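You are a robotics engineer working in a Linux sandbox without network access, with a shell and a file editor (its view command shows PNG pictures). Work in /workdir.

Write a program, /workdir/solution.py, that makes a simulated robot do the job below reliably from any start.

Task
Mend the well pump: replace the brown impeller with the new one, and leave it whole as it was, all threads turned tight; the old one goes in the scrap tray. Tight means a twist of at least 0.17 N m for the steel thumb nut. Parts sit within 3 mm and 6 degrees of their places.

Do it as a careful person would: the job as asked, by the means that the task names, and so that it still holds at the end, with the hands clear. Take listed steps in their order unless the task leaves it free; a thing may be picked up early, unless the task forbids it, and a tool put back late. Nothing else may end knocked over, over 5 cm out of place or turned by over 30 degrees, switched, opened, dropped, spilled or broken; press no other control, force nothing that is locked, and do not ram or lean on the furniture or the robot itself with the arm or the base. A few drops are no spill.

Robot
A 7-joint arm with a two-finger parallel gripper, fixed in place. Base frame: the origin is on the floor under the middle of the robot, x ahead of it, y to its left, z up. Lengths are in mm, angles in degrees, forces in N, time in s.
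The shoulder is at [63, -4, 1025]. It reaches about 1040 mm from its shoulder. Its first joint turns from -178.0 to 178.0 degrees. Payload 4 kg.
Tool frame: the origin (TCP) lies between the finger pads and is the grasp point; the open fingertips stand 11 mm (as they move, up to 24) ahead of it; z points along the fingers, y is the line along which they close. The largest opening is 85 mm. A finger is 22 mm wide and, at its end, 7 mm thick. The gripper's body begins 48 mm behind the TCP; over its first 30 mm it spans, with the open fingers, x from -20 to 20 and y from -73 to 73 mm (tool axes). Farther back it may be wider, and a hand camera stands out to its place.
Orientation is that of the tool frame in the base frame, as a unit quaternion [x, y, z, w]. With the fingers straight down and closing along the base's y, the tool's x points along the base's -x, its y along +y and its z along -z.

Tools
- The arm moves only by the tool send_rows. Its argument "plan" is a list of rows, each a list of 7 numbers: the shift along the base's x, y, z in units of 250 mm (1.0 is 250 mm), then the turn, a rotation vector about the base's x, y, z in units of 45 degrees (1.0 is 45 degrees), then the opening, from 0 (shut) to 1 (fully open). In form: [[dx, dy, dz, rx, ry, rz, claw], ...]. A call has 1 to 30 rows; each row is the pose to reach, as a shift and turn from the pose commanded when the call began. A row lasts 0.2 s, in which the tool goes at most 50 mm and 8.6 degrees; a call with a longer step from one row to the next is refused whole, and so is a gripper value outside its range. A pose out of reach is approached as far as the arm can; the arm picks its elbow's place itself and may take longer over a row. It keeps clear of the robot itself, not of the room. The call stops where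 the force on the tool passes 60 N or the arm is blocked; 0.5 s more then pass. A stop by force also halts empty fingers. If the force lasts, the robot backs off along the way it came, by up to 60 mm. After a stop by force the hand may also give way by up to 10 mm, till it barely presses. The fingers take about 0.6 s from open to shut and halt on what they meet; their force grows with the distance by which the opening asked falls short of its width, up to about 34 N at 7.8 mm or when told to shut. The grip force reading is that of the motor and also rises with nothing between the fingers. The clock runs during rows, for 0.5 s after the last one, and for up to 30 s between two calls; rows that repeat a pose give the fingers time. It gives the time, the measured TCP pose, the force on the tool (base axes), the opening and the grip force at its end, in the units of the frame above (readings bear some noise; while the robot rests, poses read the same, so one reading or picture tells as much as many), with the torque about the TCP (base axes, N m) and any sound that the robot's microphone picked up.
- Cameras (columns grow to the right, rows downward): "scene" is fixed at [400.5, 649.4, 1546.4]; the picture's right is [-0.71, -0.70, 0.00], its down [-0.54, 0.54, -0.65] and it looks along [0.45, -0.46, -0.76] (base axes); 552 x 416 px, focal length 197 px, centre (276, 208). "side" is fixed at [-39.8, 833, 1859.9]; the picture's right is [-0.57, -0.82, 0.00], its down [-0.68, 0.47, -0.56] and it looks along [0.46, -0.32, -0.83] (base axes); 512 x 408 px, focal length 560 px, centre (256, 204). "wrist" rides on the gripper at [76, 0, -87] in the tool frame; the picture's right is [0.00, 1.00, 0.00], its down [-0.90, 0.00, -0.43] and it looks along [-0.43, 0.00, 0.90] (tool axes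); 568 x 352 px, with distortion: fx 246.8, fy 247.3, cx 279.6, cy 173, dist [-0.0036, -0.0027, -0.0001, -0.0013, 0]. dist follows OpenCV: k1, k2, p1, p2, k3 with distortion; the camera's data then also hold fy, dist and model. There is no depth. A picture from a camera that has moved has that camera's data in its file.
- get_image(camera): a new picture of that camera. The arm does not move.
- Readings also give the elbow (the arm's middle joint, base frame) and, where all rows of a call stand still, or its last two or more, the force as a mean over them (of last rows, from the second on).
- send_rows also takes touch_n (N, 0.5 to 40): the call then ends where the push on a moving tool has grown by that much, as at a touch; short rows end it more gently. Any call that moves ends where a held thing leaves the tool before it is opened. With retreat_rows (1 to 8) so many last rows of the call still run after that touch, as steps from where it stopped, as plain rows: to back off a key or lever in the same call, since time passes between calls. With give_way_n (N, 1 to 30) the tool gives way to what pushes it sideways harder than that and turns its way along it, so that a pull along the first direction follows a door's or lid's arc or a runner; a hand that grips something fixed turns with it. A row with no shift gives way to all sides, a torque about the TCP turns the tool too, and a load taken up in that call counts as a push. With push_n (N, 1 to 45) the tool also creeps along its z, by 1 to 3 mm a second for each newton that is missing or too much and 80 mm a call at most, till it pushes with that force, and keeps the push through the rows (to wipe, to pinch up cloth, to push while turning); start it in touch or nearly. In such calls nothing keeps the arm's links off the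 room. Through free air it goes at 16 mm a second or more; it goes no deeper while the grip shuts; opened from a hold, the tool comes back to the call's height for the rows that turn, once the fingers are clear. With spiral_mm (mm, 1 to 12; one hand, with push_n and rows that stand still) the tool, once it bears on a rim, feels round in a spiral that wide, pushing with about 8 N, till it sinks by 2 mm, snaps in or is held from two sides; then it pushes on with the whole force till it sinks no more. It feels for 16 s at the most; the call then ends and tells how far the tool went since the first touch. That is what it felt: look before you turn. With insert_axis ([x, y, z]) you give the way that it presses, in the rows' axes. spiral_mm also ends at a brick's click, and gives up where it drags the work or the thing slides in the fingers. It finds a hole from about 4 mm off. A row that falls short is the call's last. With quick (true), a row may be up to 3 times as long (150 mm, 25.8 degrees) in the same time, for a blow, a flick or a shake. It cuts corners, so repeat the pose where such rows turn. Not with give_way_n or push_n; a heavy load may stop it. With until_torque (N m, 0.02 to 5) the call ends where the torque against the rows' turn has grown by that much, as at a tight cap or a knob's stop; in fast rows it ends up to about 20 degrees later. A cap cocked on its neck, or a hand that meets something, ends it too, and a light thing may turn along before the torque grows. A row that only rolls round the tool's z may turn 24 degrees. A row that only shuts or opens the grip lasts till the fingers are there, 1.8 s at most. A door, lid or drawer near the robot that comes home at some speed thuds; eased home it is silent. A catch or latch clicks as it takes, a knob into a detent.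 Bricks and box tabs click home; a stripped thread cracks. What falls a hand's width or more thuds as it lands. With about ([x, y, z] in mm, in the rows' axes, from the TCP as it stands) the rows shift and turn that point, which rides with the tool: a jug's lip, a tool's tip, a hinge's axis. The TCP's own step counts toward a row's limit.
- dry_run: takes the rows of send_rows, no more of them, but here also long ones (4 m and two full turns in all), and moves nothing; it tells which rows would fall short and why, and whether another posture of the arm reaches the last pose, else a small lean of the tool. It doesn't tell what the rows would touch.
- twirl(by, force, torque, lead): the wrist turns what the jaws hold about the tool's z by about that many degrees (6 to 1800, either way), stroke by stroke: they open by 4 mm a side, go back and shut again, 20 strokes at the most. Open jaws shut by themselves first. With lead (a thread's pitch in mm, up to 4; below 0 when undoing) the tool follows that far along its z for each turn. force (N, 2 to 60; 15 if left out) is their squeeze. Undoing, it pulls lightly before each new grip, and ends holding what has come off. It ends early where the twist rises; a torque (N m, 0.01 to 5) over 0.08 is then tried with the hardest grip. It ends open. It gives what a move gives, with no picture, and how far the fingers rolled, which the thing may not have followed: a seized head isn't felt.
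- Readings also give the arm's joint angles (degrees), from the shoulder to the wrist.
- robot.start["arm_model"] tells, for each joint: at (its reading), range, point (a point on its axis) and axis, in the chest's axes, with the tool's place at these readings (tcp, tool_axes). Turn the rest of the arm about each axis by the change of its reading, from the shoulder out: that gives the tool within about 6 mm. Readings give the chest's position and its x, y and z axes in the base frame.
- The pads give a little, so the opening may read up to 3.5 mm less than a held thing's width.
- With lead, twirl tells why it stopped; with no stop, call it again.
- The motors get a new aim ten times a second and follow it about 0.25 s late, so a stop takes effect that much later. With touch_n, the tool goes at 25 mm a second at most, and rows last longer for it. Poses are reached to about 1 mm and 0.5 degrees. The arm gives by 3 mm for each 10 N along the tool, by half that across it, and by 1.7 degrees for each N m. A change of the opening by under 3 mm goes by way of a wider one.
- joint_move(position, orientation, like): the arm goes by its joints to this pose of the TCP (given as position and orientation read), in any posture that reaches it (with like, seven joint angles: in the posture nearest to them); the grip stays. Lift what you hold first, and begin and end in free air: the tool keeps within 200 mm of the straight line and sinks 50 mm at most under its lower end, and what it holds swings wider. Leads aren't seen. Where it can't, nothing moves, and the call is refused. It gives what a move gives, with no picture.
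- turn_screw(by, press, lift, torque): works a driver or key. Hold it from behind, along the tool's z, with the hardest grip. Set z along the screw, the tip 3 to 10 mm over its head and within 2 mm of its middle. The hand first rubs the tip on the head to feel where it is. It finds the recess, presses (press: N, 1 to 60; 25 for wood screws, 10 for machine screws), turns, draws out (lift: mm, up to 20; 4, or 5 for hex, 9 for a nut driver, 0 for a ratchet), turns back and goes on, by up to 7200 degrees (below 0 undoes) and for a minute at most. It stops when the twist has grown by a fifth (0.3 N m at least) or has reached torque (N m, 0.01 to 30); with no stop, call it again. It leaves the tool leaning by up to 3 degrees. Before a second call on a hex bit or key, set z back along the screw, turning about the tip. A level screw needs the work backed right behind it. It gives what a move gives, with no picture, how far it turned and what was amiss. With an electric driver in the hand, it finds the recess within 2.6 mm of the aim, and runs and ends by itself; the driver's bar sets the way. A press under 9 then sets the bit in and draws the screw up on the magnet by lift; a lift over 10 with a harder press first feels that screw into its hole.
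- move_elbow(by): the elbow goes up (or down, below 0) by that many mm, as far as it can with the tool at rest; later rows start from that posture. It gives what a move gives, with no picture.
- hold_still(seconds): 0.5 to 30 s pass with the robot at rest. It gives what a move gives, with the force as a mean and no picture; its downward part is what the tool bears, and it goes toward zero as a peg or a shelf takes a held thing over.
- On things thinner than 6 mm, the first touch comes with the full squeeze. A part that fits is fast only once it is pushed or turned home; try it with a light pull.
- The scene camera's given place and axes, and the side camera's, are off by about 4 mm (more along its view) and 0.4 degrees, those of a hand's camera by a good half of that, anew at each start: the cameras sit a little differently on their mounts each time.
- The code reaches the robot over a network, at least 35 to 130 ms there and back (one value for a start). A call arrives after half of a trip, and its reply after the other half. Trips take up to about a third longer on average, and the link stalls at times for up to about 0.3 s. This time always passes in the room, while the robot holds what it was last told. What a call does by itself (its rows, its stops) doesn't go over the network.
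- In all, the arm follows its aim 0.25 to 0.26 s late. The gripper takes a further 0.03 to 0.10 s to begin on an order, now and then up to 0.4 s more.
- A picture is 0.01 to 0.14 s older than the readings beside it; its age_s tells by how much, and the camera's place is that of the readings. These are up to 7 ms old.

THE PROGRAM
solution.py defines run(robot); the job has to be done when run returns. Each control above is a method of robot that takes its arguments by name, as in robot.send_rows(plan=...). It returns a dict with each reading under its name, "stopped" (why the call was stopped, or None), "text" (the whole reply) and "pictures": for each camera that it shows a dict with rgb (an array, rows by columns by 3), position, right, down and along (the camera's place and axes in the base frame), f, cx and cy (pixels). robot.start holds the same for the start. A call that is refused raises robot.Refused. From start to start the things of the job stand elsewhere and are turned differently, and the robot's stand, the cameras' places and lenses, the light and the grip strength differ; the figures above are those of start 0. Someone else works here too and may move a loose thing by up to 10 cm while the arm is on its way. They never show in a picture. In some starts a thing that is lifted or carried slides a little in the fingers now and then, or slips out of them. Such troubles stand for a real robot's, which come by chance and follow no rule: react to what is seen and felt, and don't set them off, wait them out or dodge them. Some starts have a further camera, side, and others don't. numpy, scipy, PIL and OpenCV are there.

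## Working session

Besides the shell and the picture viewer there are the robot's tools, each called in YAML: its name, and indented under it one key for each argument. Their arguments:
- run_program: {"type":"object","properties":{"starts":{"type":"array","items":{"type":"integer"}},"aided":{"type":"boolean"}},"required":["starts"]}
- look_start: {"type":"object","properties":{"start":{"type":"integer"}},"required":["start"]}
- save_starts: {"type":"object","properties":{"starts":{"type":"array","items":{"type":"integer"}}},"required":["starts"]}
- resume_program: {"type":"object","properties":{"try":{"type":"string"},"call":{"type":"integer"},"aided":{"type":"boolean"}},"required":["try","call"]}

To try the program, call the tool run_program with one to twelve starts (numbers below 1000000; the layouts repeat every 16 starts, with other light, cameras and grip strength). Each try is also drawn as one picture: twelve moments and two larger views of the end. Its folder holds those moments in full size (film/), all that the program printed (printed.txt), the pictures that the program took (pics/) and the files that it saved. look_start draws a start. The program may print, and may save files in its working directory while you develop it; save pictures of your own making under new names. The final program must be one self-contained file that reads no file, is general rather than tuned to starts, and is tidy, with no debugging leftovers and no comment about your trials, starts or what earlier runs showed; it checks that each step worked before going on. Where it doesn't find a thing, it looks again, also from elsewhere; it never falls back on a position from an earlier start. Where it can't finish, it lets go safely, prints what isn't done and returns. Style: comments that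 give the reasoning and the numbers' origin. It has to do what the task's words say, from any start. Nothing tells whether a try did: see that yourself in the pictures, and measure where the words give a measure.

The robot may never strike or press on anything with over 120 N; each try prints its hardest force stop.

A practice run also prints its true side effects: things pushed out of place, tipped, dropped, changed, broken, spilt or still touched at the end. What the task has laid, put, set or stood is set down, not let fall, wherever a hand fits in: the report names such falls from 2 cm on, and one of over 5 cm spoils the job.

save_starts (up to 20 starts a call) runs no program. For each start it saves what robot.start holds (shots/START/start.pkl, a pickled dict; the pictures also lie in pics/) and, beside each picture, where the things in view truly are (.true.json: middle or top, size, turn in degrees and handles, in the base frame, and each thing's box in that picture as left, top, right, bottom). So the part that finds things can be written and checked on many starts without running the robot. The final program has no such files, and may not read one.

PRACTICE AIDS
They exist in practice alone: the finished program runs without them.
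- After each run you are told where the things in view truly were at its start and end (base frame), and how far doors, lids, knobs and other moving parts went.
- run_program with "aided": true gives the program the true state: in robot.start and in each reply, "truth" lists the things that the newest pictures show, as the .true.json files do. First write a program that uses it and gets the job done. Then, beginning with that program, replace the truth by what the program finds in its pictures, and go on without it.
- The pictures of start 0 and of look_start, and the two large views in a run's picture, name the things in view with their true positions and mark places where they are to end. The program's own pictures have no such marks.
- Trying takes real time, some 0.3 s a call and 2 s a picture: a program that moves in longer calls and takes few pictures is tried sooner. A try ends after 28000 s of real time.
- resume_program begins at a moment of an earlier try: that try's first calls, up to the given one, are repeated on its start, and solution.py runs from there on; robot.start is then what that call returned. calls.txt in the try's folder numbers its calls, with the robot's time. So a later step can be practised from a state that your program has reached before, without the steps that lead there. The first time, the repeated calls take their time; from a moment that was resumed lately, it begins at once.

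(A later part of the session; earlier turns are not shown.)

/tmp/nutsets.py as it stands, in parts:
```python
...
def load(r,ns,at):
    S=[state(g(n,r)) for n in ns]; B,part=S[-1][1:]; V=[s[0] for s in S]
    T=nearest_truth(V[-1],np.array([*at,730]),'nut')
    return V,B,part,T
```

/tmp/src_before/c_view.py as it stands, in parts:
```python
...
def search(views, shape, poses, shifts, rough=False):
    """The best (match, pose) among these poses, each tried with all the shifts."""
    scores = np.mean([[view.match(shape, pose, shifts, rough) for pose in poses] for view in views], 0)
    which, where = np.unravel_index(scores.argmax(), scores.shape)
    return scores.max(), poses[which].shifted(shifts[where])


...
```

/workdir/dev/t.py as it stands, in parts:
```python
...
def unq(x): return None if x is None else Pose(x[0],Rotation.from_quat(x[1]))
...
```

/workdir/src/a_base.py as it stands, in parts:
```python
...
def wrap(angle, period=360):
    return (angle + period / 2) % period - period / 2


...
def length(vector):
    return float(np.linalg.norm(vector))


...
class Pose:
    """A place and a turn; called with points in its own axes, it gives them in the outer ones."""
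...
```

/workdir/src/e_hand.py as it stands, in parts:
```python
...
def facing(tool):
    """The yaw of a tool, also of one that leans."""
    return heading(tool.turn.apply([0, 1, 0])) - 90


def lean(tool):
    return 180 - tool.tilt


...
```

run_program:
  starts: [7000,7001,7002,7003,7004,7005,7006,7007,7008,7009,7010,7011]
  aided: false

```text
start 7000: the program ran to its end; ended at 984 s after 559 calls; force stops 0; side effects: none; picture: runs/040_start7000/film.png
truly, at the start (base frame, mm): impeller middle [399.0, 433.0, 729.0], turned 165.0 degrees; steel sleeve middle [477.0, 463.0, 803.0], turned -45.0 degrees; brass pump head middle [477.0, 463.0, 859.0], turned -45.0 degrees; steel thumb nut middle [441.0, 500.0, 860.0], turned -45.0 degrees; steel thumb nut middle [514.0, 426.0, 860.0], turned -45.0 degrees; scrap tray top [319.0, 555.0, 724.0], turned 56.0 degrees
truly, at the end (base frame, mm): impeller middle [477.0, 463.0, 822.0], turned 76.0 degrees; steel sleeve middle [478.0, 463.0, 803.0], turned -44.0 degrees; brass pump head middle [478.0, 464.0, 859.0], turned -45.0 degrees; steel thumb nut middle [441.0, 500.0, 860.0], turned 13.0 degrees; steel thumb nut middle [514.0, 426.0, 860.0], turned -47.0 degrees; brown impeller middle [320.0, 555.0, 733.0], turned -10.0 degrees; scrap tray top [319.0, 555.0, 724.0], turned 56.0 degrees; scrap tray middle [319.0, 555.0, 734.0], turned 56.0 degrees; pump leaflet middle [714.0, 670.0, 853.0], turned -57.0 degrees
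The nuts bear a twist of 0.35 and 0.33 N m.
The pump is mended.

start 7001: the program ran to its end; ended at 1022 s after 546 calls; force stops 0; side effects: none; picture: runs/040_start7001/film.png
truly, at the start (base frame, mm): impeller middle [365.0, 473.0, 729.0], turned -96.0 degrees; steel sleeve middle [477.0, 534.0, 803.0], turned -45.0 degrees; brass pump head middle [477.0, 534.0, 859.0], turned -45.0 degrees; steel thumb nut middle [441.0, 571.0, 860.0], turned -45.0 degrees; steel thumb nut middle [514.0, 497.0, 860.0], turned -45.0 degrees; scrap tray top [273.0, 642.0, 724.0], turned -173.0 degrees
truly, at the end (base frame, mm): impeller middle [477.0, 534.0, 822.0], turned -106.0 degrees; steel sleeve middle [477.0, 534.0, 803.0], turned -45.0 degrees; brass pump head middle [477.0, 533.0, 859.0], turned -45.0 degrees; steel thumb nut middle [441.0, 571.0, 860.0], turned 111.0 degrees; steel thumb nut middle [514.0, 497.0, 860.0], turned -38.0 degrees; brown impeller middle [274.0, 641.0, 733.0], turned -33.0 degrees; scrap tray top [273.0, 642.0, 724.0], turned -173.0 degrees; scrap tray middle [273.0, 642.0, 734.0], turned -173.0 degrees
The nuts bear a twist of 0.34 and 0.35 N m.
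The pump is mended.

start 7002: the program ran to its end; ended at 932 s after 495 calls; force stops 0; side effects: none; picture: runs/040_start7002/film.png
truly, at the start (base frame, mm): impeller middle [342.0, 435.0, 729.0], turned 63.0 degrees; steel sleeve middle [442.0, 498.0, 803.0], turned -45.0 degrees; brass pump head middle [442.0, 498.0, 859.0], turned -45.0 degrees; steel thumb nut middle [405.0, 535.0, 860.0], turned -45.0 degrees; steel thumb nut middle [479.0, 462.0, 860.0], turned -45.0 degrees; scrap tray top [214.0, 678.0, 724.0], turned -59.0 degrees
truly, at the end (base frame, mm): impeller middle [442.0, 499.0, 822.0], turned 76.0 degrees; steel sleeve middle [442.0, 499.0, 803.0], turned -44.0 degrees; brass pump head middle [441.0, 498.0, 859.0], turned -45.0 degrees; steel thumb nut middle [405.0, 535.0, 860.0], turned -169.0 degrees; steel thumb nut middle [479.0, 462.0, 860.0], turned -25.0 degrees; brown impeller middle [218.0, 676.0, 733.0], turned -88.0 degrees; scrap tray top [214.0, 678.0, 724.0], turned -59.0 degrees; scrap tray middle [214.0, 678.0, 734.0], turned -59.0 degrees; pump leaflet middle [552.0, 769.0, 853.0], turned -54.0 degrees
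The nuts bear a twist of 0.34 and 0.37 N m.
The pump is mended.

start 7003: the program ran to its end; ended at 1012 s after 538 calls; force stops 0; side effects: none; picture: runs/040_start7003/film.png
truly, at the start (base frame, mm): impeller middle [214.0, 637.0, 729.0], turned -17.0 degrees; steel sleeve middle [477.0, 534.0, 803.0], turned -45.0 degrees; brass pump head middle [477.0, 534.0, 859.0], turned -45.0 degrees; steel thumb nut middle [441.0, 571.0, 860.0], turned -45.0 degrees; steel thumb nut middle [514.0, 497.0, 860.0], turned -45.0 degrees; scrap tray top [341.0, 693.0, 724.0], turned -33.0 degrees
truly, at the end (base frame, mm): impeller middle [477.0, 534.0, 822.0], turned 135.0 degrees; steel sleeve middle [477.0, 534.0, 803.0], turned -44.0 degrees; brass pump head middle [478.0, 535.0, 859.0], turned -45.0 degrees; steel thumb nut middle [441.0, 571.0, 860.0], turned 26.0 degrees; steel thumb nut middle [514.0, 497.0, 860.0], turned 116.0 degrees; brown impeller middle [341.0, 694.0, 733.0], turned -67.0 degrees; scrap tray top [341.0, 693.0, 724.0], turned -33.0 degrees; scrap tray middle [341.0, 693.0, 734.0], turned -33.0 degrees; pump leaflet middle [599.0, 774.0, 853.0], turned -26.0 degrees
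The nuts bear a twist of 0.39 and 0.38 N m.
The pump is mended.

start 7004: the program ran to its end; ended at 1245 s after 699 calls; force stops 0; side effects: none; picture: runs/040_start7004/film.png
truly, at the start (base frame, mm): impeller middle [689.0, -9.0, 729.0], turned 98.0 degrees; steel sleeve middle [615.0, -60.0, 803.0], turned -90.0 degrees; brass pump head middle [615.0, -60.0, 859.0], turned -90.0 degrees; steel thumb nut middle [615.0, -8.0, 860.0], turned -90.0 degrees; steel thumb nut middle [615.0, -112.0, 860.0], turned -90.0 degrees; scrap tray top [529.0, 160.0, 724.0], turned -38.0 degrees
truly, at the end (base frame, mm): impeller middle [615.0, -60.0, 822.0], turned 30.0 degrees; steel sleeve middle [615.0, -60.0, 803.0], turned -156.0 degrees; brass pump head middle [615.0, -60.0, 859.0], turned -90.0 degrees; steel thumb nut middle [615.0, -8.0, 860.0], turned -140.0 degrees; steel thumb nut middle [615.0, -112.0, 860.0], turned 64.0 degrees; brown impeller middle [530.0, 158.0, 733.0], turned 3.0 degrees; scrap tray top [529.0, 160.0, 724.0], turned -38.0 degrees; scrap tray middle [529.0, 160.0, 734.0], turned -38.0 degrees; pump leaflet middle [865.0, -108.0, 853.0], turned -96.0 degrees
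The head is neither in the fingers nor in its place; looking for it.
The diffuser is neither in the fingers nor in its place; looking for it.
The sleeve is neither in the fingers nor in its place; looking for it.
The nuts bear a twist of 0.48 and 0.43 N m.
The pump is mended.

start 7005: the program ran to its end; ended at 1000 s after 538 calls; force stops 0; side effects: none; picture: runs/040_start7005/film.png
truly, at the start (base frame, mm): impeller middle [448.0, 540.0, 729.0], turned 75.0 degrees; steel sleeve middle [510.0, 465.0, 803.0], turned 0.0 degrees; brass pump head middle [510.0, 465.0, 859.0], turned 0.0 degrees; steel thumb nut middle [458.0, 465.0, 860.0], turned 0.0 degrees; steel thumb nut middle [562.0, 465.0, 860.0], turned 0.0 degrees; scrap tray top [281.0, 427.0, 724.0], turned 33.0 degrees; scrap tray middle [281.0, 427.0, 734.0], turned 33.0 degrees
truly, at the end (base frame, mm): impeller middle [510.0, 465.0, 822.0], turned -3.0 degrees; steel sleeve middle [510.0, 465.0, 803.0], turned -1.0 degrees; brass pump head middle [510.0, 465.0, 859.0], turned 1.0 degrees; steel thumb nut middle [458.0, 465.0, 860.0], turned -176.0 degrees; steel thumb nut middle [562.0, 465.0, 860.0], turned -102.0 degrees; brown impeller middle [281.0, 426.0, 733.0], turned 78.0 degrees; scrap tray top [281.0, 427.0, 724.0], turned 33.0 degrees; scrap tray middle [281.0, 427.0, 734.0], turned 33.0 degrees; pump leaflet middle [418.0, 764.0, 853.0], turned 14.0 degrees
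The nuts bear a twist of 0.37 and 0.35 N m.
The pump is mended.

start 7006: the program ran to its end; ended at 1043 s after 562 calls; force stops 0; side effects: none; picture: runs/040_start7006/film.png
truly, at the start (base frame, mm): impeller middle [378.0, 398.0, 729.0], turned 162.0 degrees; steel sleeve middle [442.0, 428.0, 803.0], turned -45.0 degrees; brass pump head middle [442.0, 428.0, 859.0], turned -45.0 degrees; steel thumb nut middle [405.0, 464.0, 860.0], turned -45.0 degrees; steel thumb nut middle [479.0, 391.0, 860.0], turned -45.0 degrees; scrap tray top [261.0, 593.0, 724.0], turned -15.0 degrees; scrap tray middle [261.0, 593.0, 734.0], turned -15.0 degrees
truly, at the end (base frame, mm): impeller middle [442.0, 428.0, 822.0], turned -162.0 degrees; steel sleeve middle [441.0, 428.0, 803.0], turned -42.0 degrees; brass pump head middle [442.0, 428.0, 859.0], turned -45.0 degrees; steel thumb nut middle [405.0, 464.0, 860.0], turned -10.0 degrees; steel thumb nut middle [479.0, 391.0, 860.0], turned 35.0 degrees; brown impeller middle [261.0, 594.0, 733.0], turned -64.0 degrees; scrap tray top [261.0, 593.0, 724.0], turned -15.0 degrees; scrap tray middle [261.0, 593.0, 734.0], turned -15.0 degrees; pump leaflet middle [690.0, 567.0, 853.0], turned -56.0 degrees
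The nut is neither in the fingers nor in its place; looking for it.
The nut is neither in the fingers nor in its place; looking for it.
The nuts bear a twist of 0.36 and 0.39 N m.
The pump is mended.

start 7007: the program ran to its end; ended at 2003 s after 1030 calls; force stops 0; side effects: none; picture: runs/040_start7007/film.png
truly, at the start (base frame, mm): impeller middle [667.0, 315.0, 729.0], turned -18.0 degrees; steel sleeve middle [548.0, 180.0, 803.0], turned -45.0 degrees; brass pump head middle [548.0, 180.0, 859.0], turned -45.0 degrees; steel thumb nut middle [511.0, 217.0, 860.0], turned -45.0 degrees; steel thumb nut middle [585.0, 143.0, 860.0], turned -45.0 degrees; scrap tray top [403.0, 179.0, 724.0], turned -145.0 degrees; scrap tray middle [403.0, 179.0, 734.0], turned -145.0 degrees
truly, at the end (base frame, mm): impeller middle [548.0, 180.0, 822.0], turned 75.0 degrees; steel sleeve middle [549.0, 180.0, 803.0], turned -46.0 degrees; brass pump head middle [548.0, 180.0, 859.0], turned -45.0 degrees; steel thumb nut middle [511.0, 217.0, 860.0], turned -36.0 degrees; steel thumb nut middle [585.0, 143.0, 860.0], turned 150.0 degrees; brown impeller middle [415.0, 186.0, 733.0], turned -77.0 degrees; scrap tray top [403.0, 179.0, 724.0], turned -145.0 degrees; scrap tray middle [403.0, 179.0, 734.0], turned -145.0 degrees
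The nut is neither in the fingers nor in its place; looking for it.
The nut is neither in the fingers nor in its place; looking for it.
The nut is neither in the fingers nor in its place; looking for it.
The nut is neither in the fingers nor in its place; looking for it.
The nuts bear a twist of 0.43 and 0.34 N m.
The pump is mended.

start 7008: the program ran to its end; ended at 1030 s after 557 calls; force stops 0; side effects: none; picture: runs/040_start7008/film.png
truly, at the start (base frame, mm): impeller middle [438.0, 350.0, 729.0], turned -15.0 degrees; steel sleeve middle [548.0, 463.0, 803.0], turned -45.0 degrees; brass pump head middle [548.0, 463.0, 859.0], turned -45.0 degrees; steel thumb nut middle [511.0, 500.0, 860.0], turned -45.0 degrees; steel thumb nut middle [585.0, 426.0, 860.0], turned -45.0 degrees; scrap tray top [427.0, 569.0, 724.0], turned -20.0 degrees
truly, at the end (base frame, mm): impeller middle [548.0, 463.0, 822.0], turned -53.0 degrees; steel sleeve middle [549.0, 463.0, 803.0], turned -46.0 degrees; brass pump head middle [549.0, 463.0, 859.0], turned -45.0 degrees; steel thumb nut middle [511.0, 500.0, 860.0], turned -176.0 degrees; steel thumb nut middle [585.0, 426.0, 860.0], turned 122.0 degrees; brown impeller middle [428.0, 569.0, 733.0], turned 12.0 degrees; scrap tray top [427.0, 569.0, 724.0], turned -20.0 degrees; scrap tray middle [427.0, 569.0, 734.0], turned -20.0 degrees; pump leaflet middle [809.0, 608.0, 853.0], turned -60.0 degrees
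The nut is neither in the fingers nor in its place; looking for it.
The nuts bear a twist of 0.35 and 0.42 N m.
The pump is mended.

start 7009: the program ran to its end; ended at 962 s after 525 calls; force stops 0; side effects: none; picture: runs/040_start7009/film.png
truly, at the start (base frame, mm): impeller middle [471.0, 368.0, 729.0], turned 75.0 degrees; steel sleeve middle [513.0, 498.0, 803.0], turned -45.0 degrees; brass pump head middle [513.0, 498.0, 859.0], turned -45.0 degrees; steel thumb nut middle [476.0, 535.0, 860.0], turned -45.0 degrees; steel thumb nut middle [550.0, 462.0, 860.0], turned -45.0 degrees; scrap tray top [297.0, 550.0, 724.0], turned 112.0 degrees
truly, at the end (base frame, mm): impeller middle [512.0, 498.0, 822.0], turned 15.0 degrees; steel sleeve middle [513.0, 498.0, 803.0], turned -41.0 degrees; brass pump head middle [513.0, 497.0, 859.0], turned -45.0 degrees; steel thumb nut middle [476.0, 535.0, 860.0], turned 11.0 degrees; steel thumb nut middle [550.0, 462.0, 860.0], turned 68.0 degrees; brown impeller middle [299.0, 551.0, 733.0], turned 21.0 degrees; scrap tray top [297.0, 550.0, 724.0], turned 112.0 degrees; scrap tray middle [297.0, 550.0, 734.0], turned 112.0 degrees; pump leaflet middle [598.0, 655.0, 853.0], turned -40.0 degrees
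The nuts bear a twist of 0.41 and 0.38 N m.
The pump is mended.

start 7010: the program ran to its end; ended at 1000 s after 581 calls; force stops 0; side effects: none; picture: runs/040_start7010/film.png
truly, at the start (base frame, mm): impeller middle [306.0, 384.0, 729.0], turned -161.0 degrees; steel sleeve middle [407.0, 392.0, 803.0], turned -45.0 degrees; brass pump head middle [407.0, 392.0, 859.0], turned -45.0 degrees; steel thumb nut middle [370.0, 429.0, 860.0], turned -45.0 degrees; steel thumb nut middle [443.0, 356.0, 860.0], turned -45.0 degrees; scrap tray top [256.0, 563.0, 724.0], turned 114.0 degrees
truly, at the end (base frame, mm): impeller middle [407.0, 392.0, 822.0], turned 127.0 degrees; steel sleeve middle [407.0, 392.0, 803.0], turned -45.0 degrees; brass pump head middle [406.0, 393.0, 859.0], turned -45.0 degrees; steel thumb nut middle [370.0, 429.0, 860.0], turned 28.0 degrees; steel thumb nut middle [443.0, 356.0, 860.0], turned 108.0 degrees; brown impeller middle [255.0, 563.0, 733.0], turned 26.0 degrees; scrap tray top [256.0, 563.0, 724.0], turned 114.0 degrees; scrap tray middle [256.0, 563.0, 734.0], turned 114.0 degrees; pump leaflet middle [601.0, 607.0, 853.0], turned -49.0 degrees
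The nuts bear a twist of 0.37 and 0.34 N m.
The pump is mended.

start 7011: the program ran to its end; ended at 999 s after 534 calls; force stops 0; side effects: none; picture: runs/040_start7011/film.png
truly, at the start (base frame, mm): impeller middle [464.0, 454.0, 729.0], turned -151.0 degrees; steel sleeve middle [371.0, 428.0, 803.0], turned -45.0 degrees; brass pump head middle [371.0, 428.0, 859.0], turned -45.0 degrees; steel thumb nut middle [335.0, 464.0, 860.0], turned -45.0 degrees; steel thumb nut middle [408.0, 391.0, 860.0], turned -45.0 degrees; scrap tray top [227.0, 559.0, 724.0], turned 55.0 degrees; scrap tray middle [227.0, 559.0, 734.0], turned 55.0 degrees
truly, at the end (base frame, mm): impeller middle [371.0, 428.0, 822.0], turned -44.0 degrees; steel sleeve middle [371.0, 428.0, 803.0], turned -44.0 degrees; brass pump head middle [371.0, 428.0, 859.0], turned -45.0 degrees; steel thumb nut middle [335.0, 464.0, 860.0], turned 179.0 degrees; steel thumb nut middle [408.0, 391.0, 860.0], turned -157.0 degrees; brown impeller middle [227.0, 559.0, 733.0], turned -31.0 degrees; scrap tray top [227.0, 559.0, 724.0], turned 55.0 degrees; scrap tray middle [227.0, 559.0, 734.0], turned 55.0 degrees; pump leaflet middle [461.0, 711.0, 853.0], turned -57.0 degrees
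The nuts bear a twist of 0.38 and 0.37 N m.
The pump is mended.
```

```bash
cd /workdir && cat dev/ends.py; python dev/ends.py 040
```

```text
import sys,glob
from PIL import Image, ImageDraw
ds=sorted(glob.glob(f'/workdir/runs/{sys.argv[1]}_start*'))
W,H=400,300
out=Image.new('RGB',(4*W,((len(ds)+3)//4)*H))
for k,d in enumerate(ds):
    im=Image.open(sorted(glob.glob(d+'/pics/*wrist*.png'))[-1]).convert('RGB'); im=im.resize((W,int(im.height*W/im.width)))
    out.paste(im,(k%4*W,k//4*H+20)); ImageDraw.Draw(out).text((k%4*W+4,k//4*H+4),d.split('/')[-1],fill='yellow')
out.save('/tmp/m.png')
```

View /tmp/m.png

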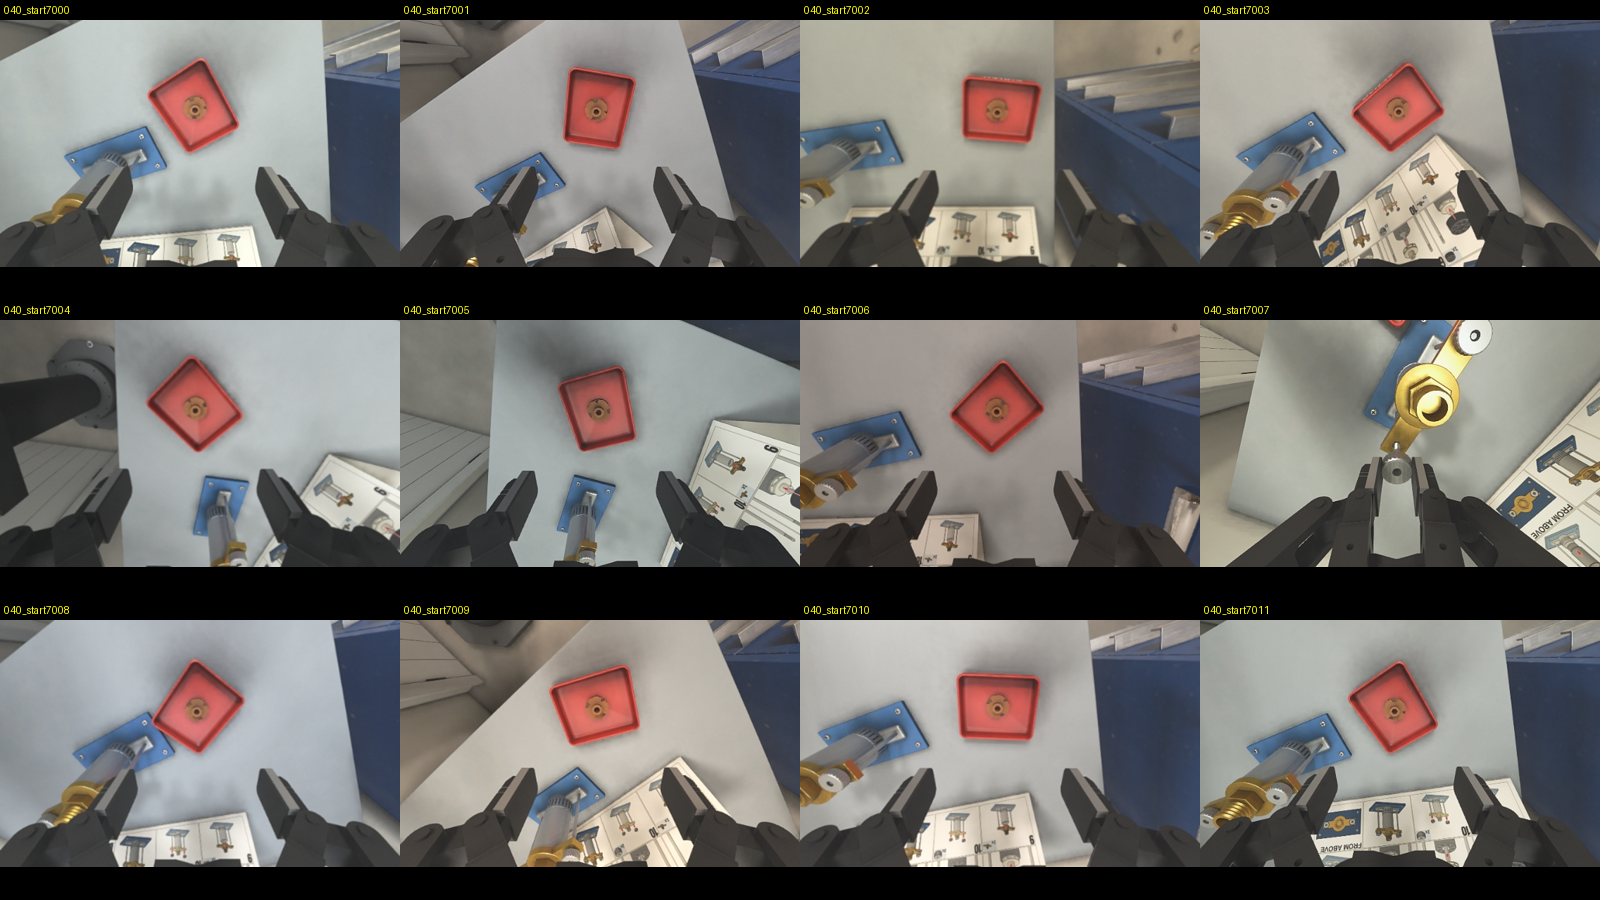

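View /workdir/runs/040_start7007/film.png

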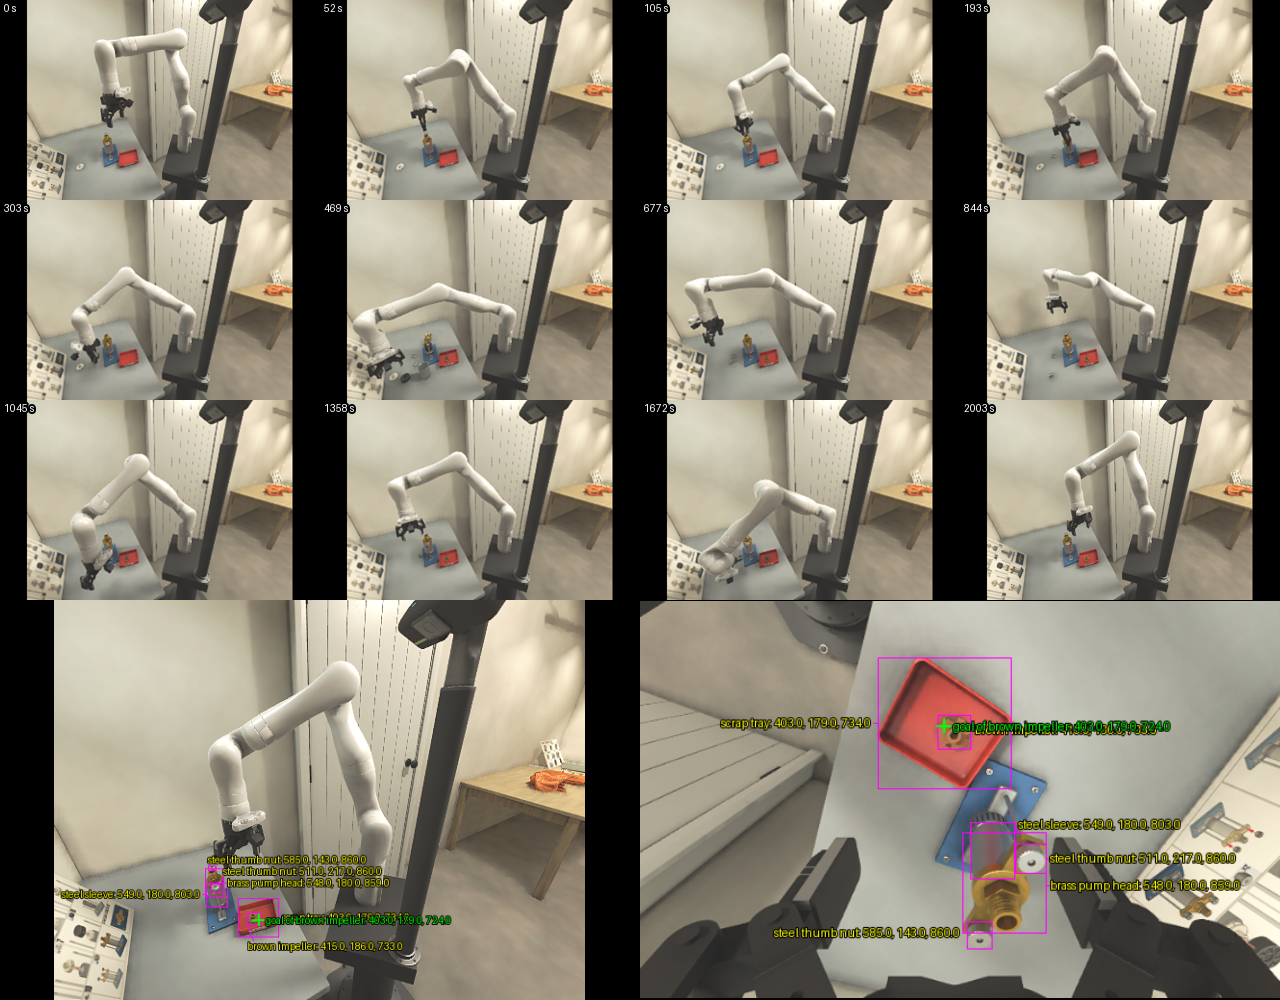

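```bash
cd /workdir && ls runs/040_start7007/pics | grep wrist.png | sort -n | tail -3; sed -i "s|sorted(glob.glob(d+'/pics/\*wrist\*.png'))|sorted(glob.glob(d+'/pics/*wrist*.png'),key=lambda f:int(f.split('/')[-1].split('_')[0]))|" dev/ends.py; head -5 runs/040_start7007/calls.txt
```

```text
901_wrist.png
910_wrist.png
1097_wrist.png
1 5.6 s send_rows
2 6.9 s send_rows
3 7.0 s get_image
4 11.6 s send_rows
5 14.2 s send_rows
```

```bash
cd /workdir && cat > /tmp/a.py <<'E'
exec(open('/workdir/dev/t.py').read())
import re
first=True
for d in sorted(glob.glob('/workdir/runs/02[2-9]_*')+glob.glob('/workdir/runs/030_*')):
    fs=sorted(glob.glob(d+'/*refit_newimpeller.pkl'))
    if not fs: continue
    r=pickle.load(open(fs[-1],'rb')); pump=unq(r['pump'])
    T=[t for t in r.get('truth') or [] if t['name']=='impeller' and 'centre' in t and abs(t['centre'][2]-822)<3]
    if not T: continue
    t=T[0]
    if first: print(t); first=False
    key=[k for k in t if 'turn' in k or 'yaw' in k][0]
    n=int(fs[-1].split('/')[-1][:3]); holds=[]
    for k in range(n-1,0,-1):
        g=glob.glob(d+f'/{k:03d}_check_hold_newimpeller.pkl')
        if not g: break
        holds.append(g[0])
    h=pickle.load(open(holds[0],'rb')); th=[x for x in h.get('truth') or [] if x['name']=='impeller' and 'centre' in x and x['centre'][2]>835]
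    tool=Pose(h['arm']['position'],Rotation.from_quat(h['arm']['orientation']))
    held=[unq(x[4]) for x in r['things'] if x[0]=='new impeller'][0]
    # later pictures
    later=[]
    for f in sorted(glob.glob(d+'/*.pkl')):
        if int(f.split('/')[-1][:3])>n:
            q=pickle.load(open(f,'rb')); later+=[x[key] for x in q.get('truth') or [] if x['name']=='impeller' and 'centre' in x]
    e=wrap(t[key]-pump.yaw,60); el=wrap(later[-1]-pump.yaw,60) if later else np.nan
    if abs(e)>3.5 or abs(el)>3.5: print(d[14:], f'seated {e:.0f} end {el:.0f} tries {len(holds)} op {h["arm"]["opening"]} seen-in-hand {wrap((tool*held).yaw-facing(tool)-90,60):.0f}', 'true-in-hand', th and round(wrap(th[0][key]-facing(tool)-90,60)))
    else: print('ok',end=' ')
E
python /tmp/a.py
```

```text
{'name': 'impeller', 'centre': [477.0, 534.0, 822.0], 'size': [38.0, 38.0, 18.0], 'yaw': 145.0, 'tilt': 0, 'foot_top_z': [813.0, 831.0]}
022_start27 seated 10 end 9 tries 1 op 13.6 seen-in-hand -10 true-in-hand 0
ok ok ok ok 022_start46 seated 5 end 5 tries 1 op 14.3 seen-in-hand -4 true-in-hand 1
ok ok ok 024_start113 seated 6 end 5 tries 1 op 13.5 seen-in-hand -6 true-in-hand 0
ok 024_start115 seated -6 end -6 tries 1 op 13.7 seen-in-hand 6 true-in-hand 0
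ok ok ok 024_start119 seated -6 end -6 tries 1 op 13.4 seen-in-hand 6 true-in-hand -1
024_start120 seated 4 end 4 tries 1 op 13.9 seen-in-hand -2 true-in-hand 2
ok ok ok ok 025_start2001 seated -10 end -9 tries 1 op 13.9 seen-in-hand 10 true-in-hand 0
ok ok ok 025_start2006 seated 4 end 4 tries 1 op 14.3 seen-in-hand -6 true-in-hand -2
ok ok 025_start2013 seated -6 end -7 tries 1 op 13.8 seen-in-hand 6 true-in-hand -1
ok 025_start2015 seated -7 end -2 tries 1 op 14.0 seen-in-hand 6 true-in-hand -1
026_start3000 seated -4 end -3 tries 1 op 14.0 seen-in-hand 6 true-in-hand 2
ok ok ok 026_start3006 seated 6 end -0 tries 1 op 14.0 seen-in-hand -4 true-in-hand 2
026_start3008 seated -10 end -9 tries 1 op 13.7 seen-in-hand 10 true-in-hand 1
ok ok ok ok 029_start4001 seated 8 end 8 tries 1 op 13.5 seen-in-hand -8 true-in-hand 0
ok ok ok 029_start4012 seated -8 end -8 tries 1 op 13.8 seen-in-hand 8 true-in-hand 0
ok ok 030_start4004 seated 5 end 4 tries 1 op 13.7 seen-in-hand -4 true-in-hand 0
030_start4005 seated 5 end 5 tries 1 op 14.0 seen-in-hand -4 true-in-hand 1
ok 030_start4013 seated -4 end -4 tries 1 op 13.8 seen-in-hand 4 true-in-hand 0
```

```bash
cd /workdir && cat > /tmp/a.py <<'E'
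exec(open('/workdir/dev/t.py').read())
R=[]
for f in sorted(glob.glob('/workdir/runs/0[123]*/*check_hold_newimpeller.pkl')):
    h=pickle.load(open(f,'rb'))
    if 'arm' not in h: continue
    tool=Pose(h['arm']['position'],Rotation.from_quat(h['arm']['orientation']))
    th=[x for x in h.get('truth') or [] if x['name']=='impeller' and 'centre' in x and length(np.array(x['centre'])-tool.place)<45 and x['tilt']<8]
    if th and lean(tool)<8 and h['arm']['opening']<20: R.append((h['arm']['opening'],wrap(th[0]['yaw']-facing(tool)-90,60),'lower_onto' in h['stack']))
R=np.array(R); print(len(R))
for a,b in ((10,13),(13,13.6),(13.6,14),(14,14.3),(14.3,14.61),(14.61,15),(15,15.5),(15.5,20)):
    m=(R[:,0]>=a)&(R[:,0]<b)
    if m.any(): print(a,b,m.sum(),'in lower_onto',int(R[m,2].sum()),'abs yaw: median %.1f'%np.median(abs(R[m,1])),'top',np.sort(abs(R[m,1]))[-4:].round(1))
E
python /tmp/a.py
```

```text
141
13 13.6 10 in lower_onto 10 abs yaw: median 0.2 top [0.3 0.3 0.6 0.8]
13.6 14 32 in lower_onto 31 abs yaw: median 0.2 top [1.3 1.8 2.  2.4]
14 14.3 22 in lower_onto 19 abs yaw: median 1.0 top [1.7 1.7 1.7 1.9]
14.3 14.61 4 in lower_onto 4 abs yaw: median 1.9 top [ 1.   1.7  2.1 10. ]
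14.61 15 2 in lower_onto 0 abs yaw: median 11.9 top [10.7 13. ]
15 15.5 29 in lower_onto 11 abs yaw: median 14.9 top [18.3 18.4 21.5 21.9]
15.5 20 42 in lower_onto 15 abs yaw: median 21.4 top [28.8 28.9 29.  29.2]
```

```bash
cd /workdir && cat >> /tmp/a.py <<'E'
print(R[(R[:,0]>=14.2)&(R[:,0]<15.15)][np.argsort(R[(R[:,0]>=14.2)&(R[:,0]<15.15),0])].round(1).tolist())
E
python /tmp/a.py | tail -1; cat > /tmp/b.py <<'E'
import glob,re,numpy as np
# opening read at each grip on the new impeller, and later while it is held
for f in sorted(glob.glob('/workdir/runs/02[2-9]*/log.txt')):
    L=open(f).read().split('\n'); out=[]
    for i,l in enumerate(L):
        if 'grip (new impeller) -> True' in l:
            ops=[float(m.group(1)) for x in L[i-1:i+9] if (m:=re.search(r' op ([0-9.]+)',x)) and float(m.group(1))<20]
            if ops and 14.15<ops[0]<15: out.append(ops)
    if out: print(f[14:-8],out)
E
python /tmp/b.py
```

```text
[[14.2, 1.7, 1.0], [14.2, 1.7, 1.0], [14.3, 1.0, 1.0], [14.3, 1.7, 1.0], [14.3, -2.1, 1.0], [14.5, -10.0, 1.0], [14.9, -13.0, 0.0], [14.9, 10.7, 0.0], [15.0, -14.1, 0.0], [15.0, 14.0, 1.0], [15.1, -11.3, 1.0], [15.1, 13.9, 1.0], [15.1, -12.8, 0.0], [15.1, -12.1, 0.0], [15.1, -14.3, 0.0], [15.1, -14.9, 0.0], [15.1, 15.0, 0.0], [15.1, 15.2, 0.0]]
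022_start45 [[14.2, 14.2, 14.2, 14.2, 14.2, 14.2, 14.2]]
022_start46 [[14.3, 14.3, 14.3, 14.3, 14.3, 14.3, 14.3]]
025_start2005 [[14.5, 14.5, 14.5, 14.5, 14.5, 14.5, 14.5]]
025_start2006 [[14.3, 14.3, 14.3, 14.3, 14.3, 14.3, 14.3]]
025_start2014 [[14.2, 14.2, 14.2, 14.2, 14.2, 14.2, 14.2]]
028_start11 [[14.9]]
029_start4001 [[14.3, 14.3, 13.5, 13.5, 13.5, 13.5, 13.5]]
029_start4013 [[14.3, 14.3, 0.1, 0.1]]
```

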